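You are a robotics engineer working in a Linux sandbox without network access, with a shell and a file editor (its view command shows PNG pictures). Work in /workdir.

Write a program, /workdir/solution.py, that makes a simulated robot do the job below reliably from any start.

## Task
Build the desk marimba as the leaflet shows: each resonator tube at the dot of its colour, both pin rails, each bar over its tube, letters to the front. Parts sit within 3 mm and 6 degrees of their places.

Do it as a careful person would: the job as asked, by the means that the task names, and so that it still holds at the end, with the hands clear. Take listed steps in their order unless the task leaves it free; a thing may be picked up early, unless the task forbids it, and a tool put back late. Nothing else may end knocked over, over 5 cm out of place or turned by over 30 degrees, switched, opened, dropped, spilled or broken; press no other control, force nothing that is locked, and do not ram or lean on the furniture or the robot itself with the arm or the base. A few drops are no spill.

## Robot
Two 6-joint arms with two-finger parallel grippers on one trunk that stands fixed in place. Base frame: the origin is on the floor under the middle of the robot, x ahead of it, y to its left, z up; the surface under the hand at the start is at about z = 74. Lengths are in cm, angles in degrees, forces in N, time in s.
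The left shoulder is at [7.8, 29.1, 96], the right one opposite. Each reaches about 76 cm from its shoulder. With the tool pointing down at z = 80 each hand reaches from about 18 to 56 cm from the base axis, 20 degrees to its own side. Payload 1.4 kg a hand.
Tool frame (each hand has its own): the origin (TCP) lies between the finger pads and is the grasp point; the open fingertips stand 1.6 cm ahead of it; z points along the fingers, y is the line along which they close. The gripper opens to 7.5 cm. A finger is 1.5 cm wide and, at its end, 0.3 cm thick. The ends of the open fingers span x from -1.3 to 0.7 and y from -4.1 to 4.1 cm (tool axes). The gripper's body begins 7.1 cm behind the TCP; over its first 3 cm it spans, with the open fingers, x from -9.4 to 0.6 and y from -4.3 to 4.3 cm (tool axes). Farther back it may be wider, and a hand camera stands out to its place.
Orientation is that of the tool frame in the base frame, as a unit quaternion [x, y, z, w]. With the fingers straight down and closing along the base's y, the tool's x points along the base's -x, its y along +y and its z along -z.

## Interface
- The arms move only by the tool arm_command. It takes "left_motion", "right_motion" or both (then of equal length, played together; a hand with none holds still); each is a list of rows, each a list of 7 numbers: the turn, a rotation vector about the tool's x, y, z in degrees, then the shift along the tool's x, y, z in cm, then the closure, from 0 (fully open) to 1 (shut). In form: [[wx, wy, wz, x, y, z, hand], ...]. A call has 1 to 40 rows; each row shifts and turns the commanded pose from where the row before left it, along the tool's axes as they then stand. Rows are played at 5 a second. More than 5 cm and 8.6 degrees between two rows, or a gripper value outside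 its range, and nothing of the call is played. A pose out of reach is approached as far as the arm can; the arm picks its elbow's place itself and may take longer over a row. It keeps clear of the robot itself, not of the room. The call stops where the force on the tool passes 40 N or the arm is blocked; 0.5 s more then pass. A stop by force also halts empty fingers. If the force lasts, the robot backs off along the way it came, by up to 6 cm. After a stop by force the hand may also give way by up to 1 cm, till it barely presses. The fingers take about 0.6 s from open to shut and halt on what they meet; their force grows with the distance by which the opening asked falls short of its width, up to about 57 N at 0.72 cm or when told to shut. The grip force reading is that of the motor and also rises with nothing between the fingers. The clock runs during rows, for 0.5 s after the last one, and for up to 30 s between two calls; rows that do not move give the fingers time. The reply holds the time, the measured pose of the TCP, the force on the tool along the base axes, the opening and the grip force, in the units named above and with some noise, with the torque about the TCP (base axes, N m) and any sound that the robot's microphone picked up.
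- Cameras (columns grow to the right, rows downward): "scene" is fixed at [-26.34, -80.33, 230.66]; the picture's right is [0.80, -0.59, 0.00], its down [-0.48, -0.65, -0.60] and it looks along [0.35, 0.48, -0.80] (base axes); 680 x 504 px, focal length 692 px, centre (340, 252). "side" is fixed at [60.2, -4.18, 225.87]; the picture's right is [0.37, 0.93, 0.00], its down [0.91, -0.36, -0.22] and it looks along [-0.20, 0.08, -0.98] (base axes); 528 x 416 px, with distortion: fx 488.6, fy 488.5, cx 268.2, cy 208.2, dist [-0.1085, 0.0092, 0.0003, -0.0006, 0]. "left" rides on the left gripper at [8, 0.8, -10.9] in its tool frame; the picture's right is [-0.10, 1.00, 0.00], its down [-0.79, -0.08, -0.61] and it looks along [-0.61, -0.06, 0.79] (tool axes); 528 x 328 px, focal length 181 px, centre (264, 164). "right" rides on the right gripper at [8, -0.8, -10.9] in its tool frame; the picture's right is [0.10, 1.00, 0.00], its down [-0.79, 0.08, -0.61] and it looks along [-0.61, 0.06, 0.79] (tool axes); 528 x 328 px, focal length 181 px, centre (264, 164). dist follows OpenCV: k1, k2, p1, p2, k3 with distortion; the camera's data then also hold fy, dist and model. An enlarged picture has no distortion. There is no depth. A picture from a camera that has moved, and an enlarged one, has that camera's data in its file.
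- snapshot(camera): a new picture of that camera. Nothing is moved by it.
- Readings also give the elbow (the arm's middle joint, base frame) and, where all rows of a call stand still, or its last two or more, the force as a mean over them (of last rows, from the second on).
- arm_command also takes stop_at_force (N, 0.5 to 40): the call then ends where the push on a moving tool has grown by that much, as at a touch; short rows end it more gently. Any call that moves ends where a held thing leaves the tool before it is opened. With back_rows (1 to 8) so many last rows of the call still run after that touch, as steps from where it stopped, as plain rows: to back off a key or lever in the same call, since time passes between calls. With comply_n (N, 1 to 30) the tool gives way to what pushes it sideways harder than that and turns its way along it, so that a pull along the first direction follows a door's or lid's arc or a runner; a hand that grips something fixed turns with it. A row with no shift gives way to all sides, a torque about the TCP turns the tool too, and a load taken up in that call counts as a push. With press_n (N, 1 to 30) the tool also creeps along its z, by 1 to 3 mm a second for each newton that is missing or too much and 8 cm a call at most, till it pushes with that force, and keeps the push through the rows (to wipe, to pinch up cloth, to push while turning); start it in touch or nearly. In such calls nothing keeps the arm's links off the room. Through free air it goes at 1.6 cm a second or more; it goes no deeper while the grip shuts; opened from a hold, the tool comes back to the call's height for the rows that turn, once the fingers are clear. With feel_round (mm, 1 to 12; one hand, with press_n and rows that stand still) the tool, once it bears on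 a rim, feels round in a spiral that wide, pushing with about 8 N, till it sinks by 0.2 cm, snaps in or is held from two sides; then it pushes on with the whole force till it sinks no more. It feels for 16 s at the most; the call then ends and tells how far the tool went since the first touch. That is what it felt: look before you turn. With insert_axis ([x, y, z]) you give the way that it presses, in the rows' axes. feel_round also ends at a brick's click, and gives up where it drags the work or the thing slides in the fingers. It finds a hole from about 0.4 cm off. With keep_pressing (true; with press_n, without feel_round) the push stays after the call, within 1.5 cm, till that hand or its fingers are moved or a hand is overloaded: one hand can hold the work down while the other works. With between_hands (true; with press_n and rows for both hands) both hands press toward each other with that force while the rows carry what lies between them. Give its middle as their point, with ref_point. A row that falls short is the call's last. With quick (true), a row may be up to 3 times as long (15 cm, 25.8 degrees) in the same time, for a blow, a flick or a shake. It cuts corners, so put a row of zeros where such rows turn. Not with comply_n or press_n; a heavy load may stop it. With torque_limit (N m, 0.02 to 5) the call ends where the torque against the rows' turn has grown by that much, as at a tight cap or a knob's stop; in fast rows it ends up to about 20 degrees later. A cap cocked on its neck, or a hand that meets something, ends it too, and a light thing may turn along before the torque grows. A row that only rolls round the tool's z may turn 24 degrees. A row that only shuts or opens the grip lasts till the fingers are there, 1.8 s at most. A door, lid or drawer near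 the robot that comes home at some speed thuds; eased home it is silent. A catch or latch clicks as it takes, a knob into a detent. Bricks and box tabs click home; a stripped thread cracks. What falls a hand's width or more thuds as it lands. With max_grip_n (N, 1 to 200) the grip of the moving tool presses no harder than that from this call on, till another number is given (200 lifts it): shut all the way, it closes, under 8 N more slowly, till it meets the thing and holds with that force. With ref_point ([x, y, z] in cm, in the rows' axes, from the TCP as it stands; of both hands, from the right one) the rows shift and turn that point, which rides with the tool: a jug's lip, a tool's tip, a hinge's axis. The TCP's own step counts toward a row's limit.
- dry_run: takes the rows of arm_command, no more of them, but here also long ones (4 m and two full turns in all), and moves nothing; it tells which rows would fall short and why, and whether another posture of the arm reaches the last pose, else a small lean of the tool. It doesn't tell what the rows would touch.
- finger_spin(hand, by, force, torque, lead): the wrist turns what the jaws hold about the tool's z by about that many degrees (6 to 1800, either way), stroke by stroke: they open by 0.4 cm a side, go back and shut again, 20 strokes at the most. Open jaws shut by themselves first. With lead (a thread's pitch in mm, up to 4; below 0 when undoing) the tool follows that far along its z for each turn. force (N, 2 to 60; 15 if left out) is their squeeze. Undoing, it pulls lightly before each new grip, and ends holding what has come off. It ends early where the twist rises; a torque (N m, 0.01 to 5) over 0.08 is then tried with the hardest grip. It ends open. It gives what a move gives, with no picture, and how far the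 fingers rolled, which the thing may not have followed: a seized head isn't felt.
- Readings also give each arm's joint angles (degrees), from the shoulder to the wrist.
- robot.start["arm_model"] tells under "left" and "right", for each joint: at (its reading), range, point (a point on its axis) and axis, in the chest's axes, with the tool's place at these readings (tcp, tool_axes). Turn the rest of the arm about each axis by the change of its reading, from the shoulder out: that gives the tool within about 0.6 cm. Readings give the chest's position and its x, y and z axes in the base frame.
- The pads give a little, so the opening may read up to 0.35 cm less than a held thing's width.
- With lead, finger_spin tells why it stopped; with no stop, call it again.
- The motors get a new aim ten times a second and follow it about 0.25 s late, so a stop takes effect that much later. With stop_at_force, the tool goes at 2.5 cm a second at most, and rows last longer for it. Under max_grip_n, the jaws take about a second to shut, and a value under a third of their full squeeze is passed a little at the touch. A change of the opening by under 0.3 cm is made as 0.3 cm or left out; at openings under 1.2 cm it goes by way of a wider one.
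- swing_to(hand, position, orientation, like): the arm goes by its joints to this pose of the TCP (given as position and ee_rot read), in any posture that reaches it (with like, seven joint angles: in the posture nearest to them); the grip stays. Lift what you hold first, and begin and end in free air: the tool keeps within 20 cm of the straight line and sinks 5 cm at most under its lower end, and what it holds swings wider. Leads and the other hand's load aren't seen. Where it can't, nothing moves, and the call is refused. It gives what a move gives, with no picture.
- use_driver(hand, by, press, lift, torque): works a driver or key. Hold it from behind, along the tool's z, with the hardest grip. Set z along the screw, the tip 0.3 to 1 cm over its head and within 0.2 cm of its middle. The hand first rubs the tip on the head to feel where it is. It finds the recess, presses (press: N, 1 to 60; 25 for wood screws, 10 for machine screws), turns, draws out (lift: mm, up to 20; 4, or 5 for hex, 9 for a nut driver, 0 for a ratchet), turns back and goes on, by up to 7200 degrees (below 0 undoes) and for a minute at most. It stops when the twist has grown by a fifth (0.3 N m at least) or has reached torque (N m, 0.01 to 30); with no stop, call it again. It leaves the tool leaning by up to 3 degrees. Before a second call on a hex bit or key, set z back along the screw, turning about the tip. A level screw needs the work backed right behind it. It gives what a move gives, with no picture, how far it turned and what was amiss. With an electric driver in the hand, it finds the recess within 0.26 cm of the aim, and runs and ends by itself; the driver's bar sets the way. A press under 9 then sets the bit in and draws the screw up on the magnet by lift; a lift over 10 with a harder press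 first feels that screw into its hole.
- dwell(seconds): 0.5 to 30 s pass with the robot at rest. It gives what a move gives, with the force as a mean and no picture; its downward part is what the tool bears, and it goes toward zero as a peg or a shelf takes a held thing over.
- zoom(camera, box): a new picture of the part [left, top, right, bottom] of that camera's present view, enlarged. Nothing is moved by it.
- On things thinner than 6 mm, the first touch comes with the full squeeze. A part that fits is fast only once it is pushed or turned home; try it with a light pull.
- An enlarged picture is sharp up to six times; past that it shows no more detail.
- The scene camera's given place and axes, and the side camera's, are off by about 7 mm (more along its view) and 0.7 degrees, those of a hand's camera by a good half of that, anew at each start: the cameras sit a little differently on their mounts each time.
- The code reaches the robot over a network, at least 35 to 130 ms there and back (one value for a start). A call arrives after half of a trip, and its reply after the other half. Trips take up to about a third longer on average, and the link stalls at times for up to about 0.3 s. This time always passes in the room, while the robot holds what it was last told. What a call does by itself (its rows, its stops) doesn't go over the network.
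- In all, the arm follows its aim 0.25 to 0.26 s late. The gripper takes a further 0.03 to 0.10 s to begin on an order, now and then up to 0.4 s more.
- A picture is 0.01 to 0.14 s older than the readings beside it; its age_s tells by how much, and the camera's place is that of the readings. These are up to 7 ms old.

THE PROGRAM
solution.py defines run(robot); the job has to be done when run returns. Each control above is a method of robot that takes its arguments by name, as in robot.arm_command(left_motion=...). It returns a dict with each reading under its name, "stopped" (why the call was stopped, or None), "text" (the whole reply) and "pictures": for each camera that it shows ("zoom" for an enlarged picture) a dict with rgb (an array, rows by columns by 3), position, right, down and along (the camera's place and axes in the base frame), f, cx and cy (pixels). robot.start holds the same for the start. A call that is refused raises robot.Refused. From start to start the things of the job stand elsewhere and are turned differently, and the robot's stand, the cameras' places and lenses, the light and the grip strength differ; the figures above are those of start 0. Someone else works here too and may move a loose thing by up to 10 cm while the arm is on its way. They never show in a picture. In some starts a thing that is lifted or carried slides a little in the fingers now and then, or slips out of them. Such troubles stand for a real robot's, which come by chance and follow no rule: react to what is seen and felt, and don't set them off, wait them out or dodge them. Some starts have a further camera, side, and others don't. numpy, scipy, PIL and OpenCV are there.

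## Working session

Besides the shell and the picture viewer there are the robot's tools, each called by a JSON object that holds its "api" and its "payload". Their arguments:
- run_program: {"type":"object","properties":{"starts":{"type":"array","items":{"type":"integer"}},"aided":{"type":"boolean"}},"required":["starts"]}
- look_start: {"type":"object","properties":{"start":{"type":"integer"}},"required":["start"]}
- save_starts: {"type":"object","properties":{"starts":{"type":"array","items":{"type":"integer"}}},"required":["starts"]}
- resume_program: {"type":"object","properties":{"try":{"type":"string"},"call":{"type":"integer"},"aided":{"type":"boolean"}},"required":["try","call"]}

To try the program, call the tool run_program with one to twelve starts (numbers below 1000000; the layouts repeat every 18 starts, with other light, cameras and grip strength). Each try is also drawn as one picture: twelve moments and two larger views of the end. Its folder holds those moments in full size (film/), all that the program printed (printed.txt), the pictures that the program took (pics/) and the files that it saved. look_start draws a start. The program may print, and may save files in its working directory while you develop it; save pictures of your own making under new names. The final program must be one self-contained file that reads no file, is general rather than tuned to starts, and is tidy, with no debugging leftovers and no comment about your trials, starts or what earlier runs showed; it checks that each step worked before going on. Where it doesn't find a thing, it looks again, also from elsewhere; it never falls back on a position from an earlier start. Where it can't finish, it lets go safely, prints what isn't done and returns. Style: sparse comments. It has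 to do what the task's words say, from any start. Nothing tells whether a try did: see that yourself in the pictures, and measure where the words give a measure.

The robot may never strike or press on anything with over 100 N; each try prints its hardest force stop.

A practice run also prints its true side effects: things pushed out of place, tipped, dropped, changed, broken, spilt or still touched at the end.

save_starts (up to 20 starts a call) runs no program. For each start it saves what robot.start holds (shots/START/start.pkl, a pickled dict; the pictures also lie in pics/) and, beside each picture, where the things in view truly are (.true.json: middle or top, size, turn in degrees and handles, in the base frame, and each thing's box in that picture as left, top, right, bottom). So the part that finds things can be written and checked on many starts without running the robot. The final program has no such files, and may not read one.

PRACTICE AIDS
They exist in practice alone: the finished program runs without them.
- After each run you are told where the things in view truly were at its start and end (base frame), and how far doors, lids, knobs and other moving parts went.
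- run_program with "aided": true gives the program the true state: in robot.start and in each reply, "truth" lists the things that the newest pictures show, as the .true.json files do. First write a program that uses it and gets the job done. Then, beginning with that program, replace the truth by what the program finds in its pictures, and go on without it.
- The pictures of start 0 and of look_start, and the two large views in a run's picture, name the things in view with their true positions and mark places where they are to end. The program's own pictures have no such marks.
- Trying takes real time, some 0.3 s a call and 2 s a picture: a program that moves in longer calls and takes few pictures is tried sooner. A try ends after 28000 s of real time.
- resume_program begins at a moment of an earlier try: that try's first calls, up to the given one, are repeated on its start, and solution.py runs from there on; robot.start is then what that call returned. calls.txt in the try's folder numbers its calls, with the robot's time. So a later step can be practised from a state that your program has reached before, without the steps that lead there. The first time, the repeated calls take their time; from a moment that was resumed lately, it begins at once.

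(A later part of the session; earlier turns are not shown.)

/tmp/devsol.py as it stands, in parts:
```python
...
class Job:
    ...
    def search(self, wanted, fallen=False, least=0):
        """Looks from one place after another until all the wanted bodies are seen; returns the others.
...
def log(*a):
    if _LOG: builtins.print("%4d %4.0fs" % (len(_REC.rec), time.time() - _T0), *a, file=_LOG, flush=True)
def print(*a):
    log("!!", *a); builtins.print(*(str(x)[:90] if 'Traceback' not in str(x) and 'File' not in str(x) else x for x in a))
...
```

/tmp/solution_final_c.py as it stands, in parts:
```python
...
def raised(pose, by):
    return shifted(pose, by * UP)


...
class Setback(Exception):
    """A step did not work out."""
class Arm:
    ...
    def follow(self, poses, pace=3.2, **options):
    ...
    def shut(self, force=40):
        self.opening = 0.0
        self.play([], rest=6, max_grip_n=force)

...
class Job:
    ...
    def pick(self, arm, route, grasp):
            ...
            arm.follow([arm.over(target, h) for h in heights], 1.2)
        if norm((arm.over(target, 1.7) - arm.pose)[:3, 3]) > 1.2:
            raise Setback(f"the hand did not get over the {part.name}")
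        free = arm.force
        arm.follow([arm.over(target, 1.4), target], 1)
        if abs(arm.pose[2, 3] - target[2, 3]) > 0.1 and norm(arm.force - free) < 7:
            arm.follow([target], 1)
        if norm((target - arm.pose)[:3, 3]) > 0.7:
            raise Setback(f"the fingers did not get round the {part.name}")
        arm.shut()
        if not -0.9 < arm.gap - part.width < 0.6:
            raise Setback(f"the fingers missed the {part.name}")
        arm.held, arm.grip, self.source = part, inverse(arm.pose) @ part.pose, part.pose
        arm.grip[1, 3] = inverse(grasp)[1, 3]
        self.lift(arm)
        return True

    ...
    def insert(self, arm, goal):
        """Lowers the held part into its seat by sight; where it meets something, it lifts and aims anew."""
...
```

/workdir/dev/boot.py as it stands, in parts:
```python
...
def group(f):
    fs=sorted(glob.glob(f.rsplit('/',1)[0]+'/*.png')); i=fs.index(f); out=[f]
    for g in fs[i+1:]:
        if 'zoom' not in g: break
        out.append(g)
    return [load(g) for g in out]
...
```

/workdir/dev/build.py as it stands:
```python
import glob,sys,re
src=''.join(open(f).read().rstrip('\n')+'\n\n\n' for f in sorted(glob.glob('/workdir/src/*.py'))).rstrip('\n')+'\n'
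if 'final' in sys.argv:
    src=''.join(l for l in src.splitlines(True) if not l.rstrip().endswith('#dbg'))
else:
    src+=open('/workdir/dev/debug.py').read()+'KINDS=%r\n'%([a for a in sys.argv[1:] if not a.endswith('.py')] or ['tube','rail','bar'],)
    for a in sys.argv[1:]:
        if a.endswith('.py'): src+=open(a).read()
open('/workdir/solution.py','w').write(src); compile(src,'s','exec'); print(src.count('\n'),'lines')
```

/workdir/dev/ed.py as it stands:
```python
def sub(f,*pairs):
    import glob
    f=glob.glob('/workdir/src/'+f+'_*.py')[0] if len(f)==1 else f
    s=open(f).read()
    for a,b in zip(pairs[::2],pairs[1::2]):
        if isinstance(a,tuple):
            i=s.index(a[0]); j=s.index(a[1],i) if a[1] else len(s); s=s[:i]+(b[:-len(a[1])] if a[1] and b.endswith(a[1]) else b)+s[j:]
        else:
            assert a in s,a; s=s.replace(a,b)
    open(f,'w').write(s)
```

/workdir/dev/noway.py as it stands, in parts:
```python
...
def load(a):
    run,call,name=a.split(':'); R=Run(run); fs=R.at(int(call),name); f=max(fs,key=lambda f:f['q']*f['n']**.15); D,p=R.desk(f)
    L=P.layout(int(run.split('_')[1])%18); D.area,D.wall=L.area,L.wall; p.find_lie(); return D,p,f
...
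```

```bash
cd /workdir && grep -c " at \[" runs/0[23]*/printed.txt | grep -v ":0" | tail -40 | tr '\n' ' '; ls runs/03[0-5]* -d | tr '\n' ' '; echo; ls runs/033*/ | head -12; cat dev/debug.py | head -50
```

```text
runs/030_start1849 runs/030_start1861 runs/030_start1912 runs/030_start2119 runs/030_start2128 runs/030_start4021 runs/031_start1861 runs/031_start2119 runs/031_start218 runs/031_start219 runs/031_start220 runs/031_start221 runs/031_start222 runs/031_start223 runs/031_start224 runs/031_start4021 runs/032_start225 runs/032_start226 runs/032_start227 runs/032_start228 runs/032_start229 runs/032_start230 runs/032_start231 runs/032_start232 runs/032_start233 runs/032_start234 runs/032_start235 runs/032_start236 runs/033_start237 runs/033_start238 runs/033_start239 runs/033_start240 runs/033_start241 runs/033_start242 runs/033_start243 runs/033_start244 runs/033_start245 runs/033_start246 runs/033_start247 runs/033_start248 runs/034_start240 runs/035_start225 
runs/033_start237/:
calls.txt
film
film.png
fits.pkl
log.txt
pics
printed.txt
rec.pkl
solution.py
tips_left.png
tips_right.png


# ================= development only
import pickle, time, traceback, builtins
np.set_printoptions(precision=2, suppress=True, linewidth=250)
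_T0 = time.time(); _LOG = None; _REC = None; FITS = []; GO_ON = False; MAX_CALLS = 1400
def log(*a):
    if _LOG: builtins.print("%4d %4.0fs" % (len(_REC.rec), time.time() - _T0), *a, file=_LOG, flush=True)
def print(*a):
    log("!!", *a); builtins.print(*(str(x)[:90] if 'Traceback' not in str(x) and 'File' not in str(x) else x for x in a))
def show(p):
    R = p[:3, :3] @ DOWNWARD if p[2, 2] < -.3 else p[:3, :3]
    y, r, t = Rotation.from_matrix(R).as_euler("ZXY", degrees=True)
    return "(%.1f %.1f %.1f y%.0f t%.0f r%.0f)" % (*p[:3, 3], y, -t, r)
def log_map(job):
    log("map", *(f"{b.name} {show(b.pose)};" for b in job.desk.known()))
def note_fit(views, body, bodies, others, found):
    FITS.append(dict(call=len(_REC.rec), name=body.name, views=[(v.number, v.pose, v.white, v.hidden) for v in views],
                     bodies=[(_KEY(s), p) for s, p in bodies], others=[(_KEY(s), p) for s, p in others], pose=found.pose, q=found.quality, n=found.count))
def _KEY(s): return (len(s), int(s[0].material), int(s[1].material))
_view_init = View.__init__
def _vi(self, picture, pose, white, hidden=()):
    _view_init(self, picture, pose, white, hidden); self.number = picture.get("number"); self.white = white
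    self.hidden = [cv2.convexHull(np.clip(self.project(c), -1e4, 1e4).astype(np.int32)) for c in hidden]
View.__init__ = _vi
class Recorder:
    def __init__(s, robot):
        s.r = robot; s.start = robot.start; s.Refused = robot.Refused; s.rec = []; s.npic = 0
    def __getattr__(s, name):
        def f(**k):
            if len(s.rec) > MAX_CALLS: raise KeyboardInterrupt
            r = getattr(s.r, name)(**k)
            keep = {a: b for a, b in r.items() if a != "pictures"}; keep["pictures"] = {}
            for c, p in (r.get("pictures") or {}).items():
                p["number"] = s.npic; s.npic += 1; keep["pictures"][c] = {a: b for a, b in p.items() if a != "rgb"}
            s.rec.append((name, k, keep))
            for line in r["text"].splitlines():
                if any(w in line.lower() for w in ("sound", "heard", "thud", "short", "stopped", "leant", "struck")): log("TEXT", line[:250])
            return r
        return f
_run = run
def run(robot):
    global _LOG, _REC
    _LOG = open("log.txt", "w"); _REC = Recorder(robot)
    try:
        _run(_REC)
    except KeyboardInterrupt:
        print("CUT")
    except Exception:
        print(traceback.format_exc()[-700:])
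```

```bash
cd /workdir && cat > /tmp/touch.py <<'EOF'
import glob,pickle,re,numpy as np
from scipy.spatial.transform import Rotation
rows=[]
for d in sorted(glob.glob('runs/03[123]_*')):
    try: start,rec=pickle.load(open(d+'/rec.pkl','rb'))
    except Exception as e: print(d,e); continue
    part=None
    for l in open(d+'/log.txt'):
        m=re.search(r'===== (\w+ \w+)',l)
        if m: part=m.group(1)
        if re.search(r's +at \[',l):
            n=int(l.split()[0]); name,k,r=rec[n-1]
            h=[a for a in k if a.endswith('motion')][0].split('_')[0]
            j=n-1
            while rec[j-1][0]=='arm_command': j-=1
            i=j-1
            while rec[i][0]!='arm_command': i-=1
            if n>=len(rec): continue
            free=rec[i][2][h+'_ft_force'][2]; first=rec[j][2][h+'_ft_force'][2]; f=r[h+'_ft_force'][2]; after=rec[n][2][h+'_ft_force'][2]
            R=Rotation.from_quat(r[h+'_ee_rot']).as_matrix()
            tilt=np.degrees(np.arcsin(-R[2,0]))
            rows.append((d[5:],n,part,tilt,free,first,f,after,n-j))
import collections
for kind in('tube','rail','bar'):
    a=np.array([r[3:] for r in rows if kind in r[2]])
    print(kind,len(a),'free',np.percentile(a[:,1],[1,50,99]).round(1),'at-free',np.percentile(a[:,3]-a[:,1],[1,10,50,90,95,99,100]).round(1),'after',np.percentile(a[:,4],[1,50,90,99,100]).round(1))
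    for lo,hi in((-40,-12),(-12,5),(5,15),(15,24),(24,30),(30,45)):
        b=a[(a[:,0]>=lo)&(a[:,0]<hi)]
        if len(b): print('   tilt',lo,hi,len(b),(b[:,3]-b[:,1]>7).sum(),(b[:,3]-b[:,1]).max().round(1))
for r in rows:
    if r[6]-r[4]>7: print(r[:3],np.round(r[3:],1))
EOF
python3 /tmp/touch.py
```

```text
tube 307 free [-1.   1.1  2.3] at-free [-2.2 -1.1  0.   1.   1.4  2.6 20.7] after [-0.8  0.8  3.3  5.4 17.1]
   tilt -40 -12 23 0 2.0
   tilt -12 5 35 0 2.2
   tilt 5 15 121 0 2.6
   tilt 15 24 65 0 2.0
   tilt 24 30 34 0 3.4
   tilt 30 45 29 1 20.7
rail 77 free [-0.6  1.1  2.3] at-free [-2.2 -1.2  0.   1.   1.4  3.6  4.4] after [-0.7  1.6  4.   5.9  6.3]
   tilt -40 -12 5 0 3.4
   tilt -12 5 15 0 0.7
   tilt 5 15 37 0 4.4
   tilt 15 24 11 0 1.2
   tilt 24 30 7 0 1.1
   tilt 30 45 2 0 0.2
bar 348 free [0.  1.2 2.3] at-free [-1.8 -0.8  0.3  6.5 10.  12.4 17.1] after [-0.4  2.7  6.4 14.  15.8]
   tilt -40 -12 1 0 -0.6
   tilt -12 5 16 2 17.1
   tilt 5 15 188 20 13.0
   tilt 15 24 68 4 11.8
   tilt 24 30 52 0 6.8
   tilt 30 45 23 4 10.3
('031_start218', 573, 'teal bar') [11.5  2.1  7.  12.4  4.9  2. ]
('031_start220', 578, 'purple bar') [ 4.8  0.6 17.7 17.7  9.9  1. ]
('031_start221', 457, 'red bar') [ 9.1  1.3  6.5 12.5 15.3  2. ]
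('031_start221', 485, 'orange bar') [15.   1.2  7.8 12.3 10.4  2. ]
('031_start221', 510, 'yellow bar') [14.8  0.7  6.   8.1 11.4  2. ]
('031_start221', 557, 'green bar') [ 9.9  1.4 13.4 13.4 13.2  1. ]
('031_start221', 601, 'teal bar') [14.   1.2 10.8 10.8  9.8  1. ]
('031_start221', 651, 'purple bar') [32.2  1.8 12.1 12.1 12.5  1. ]
('031_start223', 461, 'red bar') [37.   1.3 11.3 11.3  8.4  1. ]
('031_start223', 695, 'purple bar') [10.3  0.8 12.7 12.7 14.2  1. ]
('032_start226', 513, 'teal bar') [19.7  0.7 11.8 11.8 12.9  1. ]
('032_start228', 560, 'teal bar') [ 9.   0.5 10.2 10.2 11.6  1. ]
('032_start232', 627, 'purple bar') [ 7.6  1.4 11.6 11.6  9.7  1. ]
('032_start233', 482, 'red bar') [34.   1.4  8.9  8.9  4.9  1. ]
('032_start233', 639, 'teal bar') [11.   1.8 10.1 10.1  9.5  1. ]
('032_start233', 712, 'purple bar') [10.5  1.3  6.4 11.5  8.   2. ]
('032_start234', 276, 'blue tube') [34.6  1.1 21.8 21.8 17.1  1. ]
('033_start237', 641, 'purple bar') [23.1  1.4  5.5 11.3 11.2  2. ]
('033_start238', 658, 'purple bar') [ 3.9  1.8 17.5 17.5 12.5  1. ]
('033_start239', 490, 'red bar') [ 9.3  1.1 13.9 13.9 13.7  1. ]
('033_start239', 521, 'orange bar') [14.1  1.4  7.3 11.  13.1  2. ]
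('033_start239', 549, 'yellow bar') [14.3  0.8  7.2 11.1  9.1  2. ]
('033_start239', 595, 'green bar') [ 9.6  1.4 14.4 14.4 15.8  1. ]
('033_start239', 645, 'teal bar') [13.6  1.6 12.9 12.9 14.4  1. ]
('033_start239', 702, 'purple bar') [31.7  2.1 11.7 11.7 12.6  1. ]
('033_start241', 577, 'purple bar') [10.4  0.8 10.6 10.6  7.2  1. ]
('033_start242', 636, 'purple bar') [15.9  1.1 12.9 12.9 11.6  1. ]
('033_start243', 569, 'teal bar') [12.1  0.9 10.3 10.3  6.3  1. ]
('033_start244', 552, 'teal bar') [19.5  2.  12.2 12.2 12.7  1. ]
('033_start246', 640, 'teal bar') [9.5 1.  9.6 9.6 7.5 1. ]
('033_start248', 686, 'purple bar') [11.8  1.4  6.7  9.7  9.8  2. ]
```

```bash
cd /workdir && for x in "031_start220 578" "031_start221 457" "031_start221 557" "031_start223 695" "032_start226 513" "032_start234 276" "033_start238 658" "033_start239 595" "033_start242 636" "033_start237 641"; do set -- $x; grep -E "^ *$2 .* at \[" -B1 -A2 runs/$1/log.txt | cut -c1-170; echo; done
```

```text
 577 1182s   pick 1.7 off [0.03 0.04 0.09] [-0.83 -0.42 -0.07] change [ 0.92  1.02 -0.35] [-0.01 -0.01 -0.05]
 578 1183s   at [ 0.23  0.15 -0.25] [-2.4 -0.8 17.7]
 579 1185s   gap 3.43 [-0.8  1.1  9.9]
 581 1186s    grip 1.00/113 [-0.17 -4.9  -0.02] [ 0.12  0.02 -0.09]

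 455  985s   pick 1.7 off [-0.08 -0.03  0.06] [-0.24 -0.11  0.41] change [ 1.25 -1.03 -0.22] [-0.55 -0.   -3.13]
 457  986s   at [ 0.08 -0.1  -0.08] [-1.2  1.7 12.5]
 458  989s   gap 3.32 [ 1.9  0.8 15.3]
 460  990s    grip 0.88/101 [ 0.24  1.34 -0.22] [ 0.17 -0.02 -0.09]

 556 1168s   pick 1.7 off [-0.18 -0.07 -0.05] [-0.09 -0.06  0.35] change [ 0.95 -1.05 -0.17] [-0.51  0.   -2.9 ]
 557 1170s   at [ 0.22 -0.02 -0.15] [-1.1  2.3 13.4]
 558 1172s   gap 3.32 [ 0.9 -0.2 13.2]
 560 1174s    grip 0.98/108 [ 0.3   0.91 -0.5 ] [ 0.18 -0.18 -0.03]

 694 1485s   pick 1.7 off [ 0.03  0.13 -0.12] [ 1.02 -0.46 -0.98] change [-0.04  0.03  0.  ] [-0.   -0.   -0.03]
 695 1486s   at [ 0.1  -0.03 -0.17] [-1.8  0.9 12.7]
 696 1488s   gap 3.47 [ 0.8 -0.2 14.2]
 698 1489s    grip 0.82/139 [-0.92 -2.8   0.32] [ 0.12 -0.09 -0.11]

 512  917s   pick 1.7 off [-0.   -0.12  0.  ] [ 0.26 -0.47  0.12] change [-0.28  0.07  0.1 ] [-0.09  0.   -0.25]
 513  919s   at [ 0.16 -0.07 -0.13] [-7.2 -3.1 11.8]
 514  925s   gap 3.34 [-8.  -1.2 12.9]
 516  927s    grip 1.00/128 [-0.24 -0.16 -0.65] [ 0.04  0.08 -0.06]

 275  577s   pick 1.7 off [ 0.11  0.2  -0.22] [0.72 0.44 1.94] change [-1.03 -0.31  0.69] [ 3.85 -0.    5.71]
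 276  578s   at [ 0.34  0.01 -0.26] [ 0.3  7.8 21.8]
 277  580s   gap 3.35 [-1.8  4.5 17.1]
 279  582s    grip 1.00/42 [3.22 0.51 0.01] [ 0.04 -0.17 -0.69]

 657 1183s   pick 1.7 off [-0.18 -0.05  0.11] [-0.63 -0.03 -0.22] change [ 0.74  0.81 -0.28] [0.06 0.06 0.36]
 658 1183s   at [ 0.27  0.17 -0.28] [-1.1 -0.3 17.5]
 659 1185s   gap 3.43 [-1.7  1.4 12.5]
 661 1186s    grip 1.00/106 [-0.12 -4.47 -0.41] [0.13 0.11 0.  ]

 594  996s   pick 1.7 off [-0.04 -0.16  0.13] [-0.   -0.01  0.48] change [ 0.98 -1.31 -0.17] [-0.48 -0.   -2.7 ]
 595  996s   at [ 0.19 -0.05 -0.17] [-1.7  2.6 14.4]
 596  998s   gap 3.33 [ 1.   1.3 15.8]
 598  999s    grip 0.98/122 [-0.02  0.52 -0.36] [ 0.18 -0.13 -0.07]

 635 1128s   pick 1.7 off [ 0.11  0.06 -0.18] [-0.3  -0.1   0.11] change [ 0.32  0.69 -0.24] [0.11 0.06 0.3 ]
 636 1129s   at [ 0.11  0.02 -0.21] [-3.7  0.7 12.9]
 637 1130s   gap 3.46 [-3.9  0.  11.6]
 639 1131s    grip 1.00/88 [-0.22 -5.5  -0.06] [ 0.16  0.02 -0.21]

 639 1102s   pick 1.7 off [ 0.04  0.02 -0.01] [-0.35 -0.06 -0.2 ] change [ 0.16  0.93 -0.08] [-0.21 -0.   -0.4 ]
 641 1105s   at [-0.25  0.19  0.04] [-7.4  0.7 11.3]
 642 1110s   gap 3.36 [-2.9 -0.9 11.2]
 644 1113s    grip 1.00/76 [-0.25 -0.22 -0.14] [-0.05  0.02 -0.01]
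```

```bash
cd /workdir && grep -H . runs/040_*/printed.txt | cut -c10-150; python3 - <<'EOF'
import sys; sys.path.insert(0,'dev')
from ed import sub
sub('h','''            raise Setback(f"the fingers did not get round the {part.name}")
        arm.shut()
''','''            raise Setback(f"the fingers did not get round the {part.name}")
        if arm.force[2] - free[2] > 9:
            # A fingertip that bears on the table would jam as it closes.
            arm.follow([raised(arm.pose, 0.15)], 1)
        arm.shut()
''')
EOF
python3 dev/build.py final && diff solution.py /tmp/solution_final_c.py; cp solution.py /tmp/solution_final_d.py; sed -n 1,110p solution.py
```

```text
start324/printed.txt:purple tube: the purple tube slipped out
start324/printed.txt:Stopped: a step of the leaflet could not be finished
start324/printed.txt:Not in place: purple tube, rear rail, front rail, red bar, orange bar, yellow bar, green bar, teal bar, blue bar, purple
start325/printed.txt:front rail: the front rail slipped out
start325/printed.txt:The marimba is built.
start326/printed.txt:The marimba is built.
start327/printed.txt:purple bar: the fingers did not get round the purple bar
start327/printed.txt:The marimba is built.
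start328/printed.txt:The marimba is built.
start329/printed.txt:The marimba is built.
start330/printed.txt:red tube: the frame is not where it was
start330/printed.txt:red tube: the red tube does not go in
start330/printed.txt:The marimba is built.
start331/printed.txt:yellow bar: the yellow bar slipped out
start331/printed.txt:The marimba is built.
start332/printed.txt:red bar: the red bar is not where it was
start332/printed.txt:red bar: the red bar slipped out
start332/printed.txt:teal bar: the teal bar slipped out
start332/printed.txt:teal bar: the teal bar slipped out
start332/printed.txt:The marimba is built.
start333/printed.txt:orange bar: the orange bar slipped out
start333/printed.txt:The marimba is built.
start334/printed.txt:yellow tube: the yellow tube slipped out
start334/printed.txt:The marimba is built.
start335/printed.txt:red tube: the red tube slipped out
start335/printed.txt:purple tube: the place of the purple tube is out of reach
start335/printed.txt:green bar: the green bar slipped out
start335/printed.txt:purple bar: the left arm was stopped: stopped in row 1 (left hand): the force on the tool passed its limit at 40 N (the 
start335/printed.txt:The marimba is built.
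1688 lines
1461,1463d1460
<         if arm.force[2] - free[2] > 9:
<             # A fingertip that bears on the table would jam as it closes.
<             arm.follow([raised(arm.pose, 0.15)], 1)
"""Builds the desk marimba: tubes, then pin rails, then bars.

Parts are found by fitting 3-D models to the hand cameras' pictures. A held part and the frame
are fitted in the same pictures, so their relative pose does not depend on the arm's readings.
"""
import itertools
from collections import Counter, namedtuple
from functools import cached_property

import cv2
import numpy as np
from scipy.spatial.transform import Rotation

# ---------------------------------------------------------------- rigid poses

UP = np.array([0.0, 0.0, 1.0])
DOWNWARD = np.diag([-1.0, 1.0, -1.0])


def rigid(rot=np.eye(3), at=(0, 0, 0)):
    pose = np.eye(4)
    pose[:3, :3], pose[:3, 3] = rot, at
    return pose


def turn(*degrees):
    return Rotation.from_rotvec(np.ravel(degrees), degrees=True).as_matrix()


def turn_of(rot):
    return Rotation.from_matrix(rot[:3, :3]).as_rotvec(degrees=True)


def pointing(yaw, tilt=0.0, roll=0.0):
    """Tool axes with the fingers down, tipped away from the hand's camera by tilt."""
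    return Rotation.from_euler("ZXY", [yaw, roll, -tilt], degrees=True).as_matrix() @ DOWNWARD


def planar(x, y, z, yaw=0.0):
    return rigid(turn(0, 0, yaw), (x, y, z))


def inverse(pose):
    return rigid(pose[:3, :3].T, -pose[:3, :3].T @ pose[:3, 3])


def apply(pose, points):
    return np.asarray(points, float) @ pose[:3, :3].T + pose[:3, 3]


def carry(poses, points):
    """The points as each of the poses carries them."""
    return np.asarray(points) @ poses[:, :3, :3].transpose(0, 2, 1) + poses[:, None, :3, 3]


def shifted(pose, by):
    return rigid(pose[:3, :3], pose[:3, 3] + by)


def raised(pose, by):
    return shifted(pose, by * UP)


def turned(pose, rot, about):
    return rigid(rot @ pose[:3, :3], rot @ (pose[:3, 3] - about) + about)


def blend(a, b, share):
    rot = a[:3, :3] @ turn(share * turn_of(a[:3, :3].T @ b[:3, :3]))
    return rigid(rot, a[:3, 3] + share * (b[:3, 3] - a[:3, 3]))


def norm(v):
    return np.linalg.norm(v, axis=-1)


def unit(v):
    return v / np.maximum(norm(v), 1e-9)[..., None]


def wrap(degrees):
    return (degrees + 180) % 360 - 180


def heading(v):
    return np.degrees(np.arctan2(v[1], v[0]))


def lean(pose):
    return np.degrees(np.arccos(np.clip(pose[2, 2], -1, 1)))


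def ring(x, y, z, radius, count):
    a = (np.arange(count) + 0.5) * 2 * np.pi / count
    return np.stack([x + radius * np.cos(a), y + radius * np.sin(a), np.full(count, float(z))], 1)


def grid(xs, ys, zs):
    return np.array(list(itertools.product(xs, ys, zs)), float)


# ---------------------------------------------------------------- the kit

TABLE = 74.0
COLOURS = ("red", "orange", "yellow", "green", "teal", "blue", "purple", "pink")
GREY, BLACK, WOOD, ROSE, FELT, BRASS, METAL, BORE = range(8, 16)

# Per material: hue, saturation and log brightness against the table. Light hardly changes the hue.
HUE, SATURATION, BRIGHTNESS = np.array([
    (-28, 0.35, -0.7), (-5, 0.32, -0.45), (20, 0.29, -0.3), (90, 0.24, -0.85),
```

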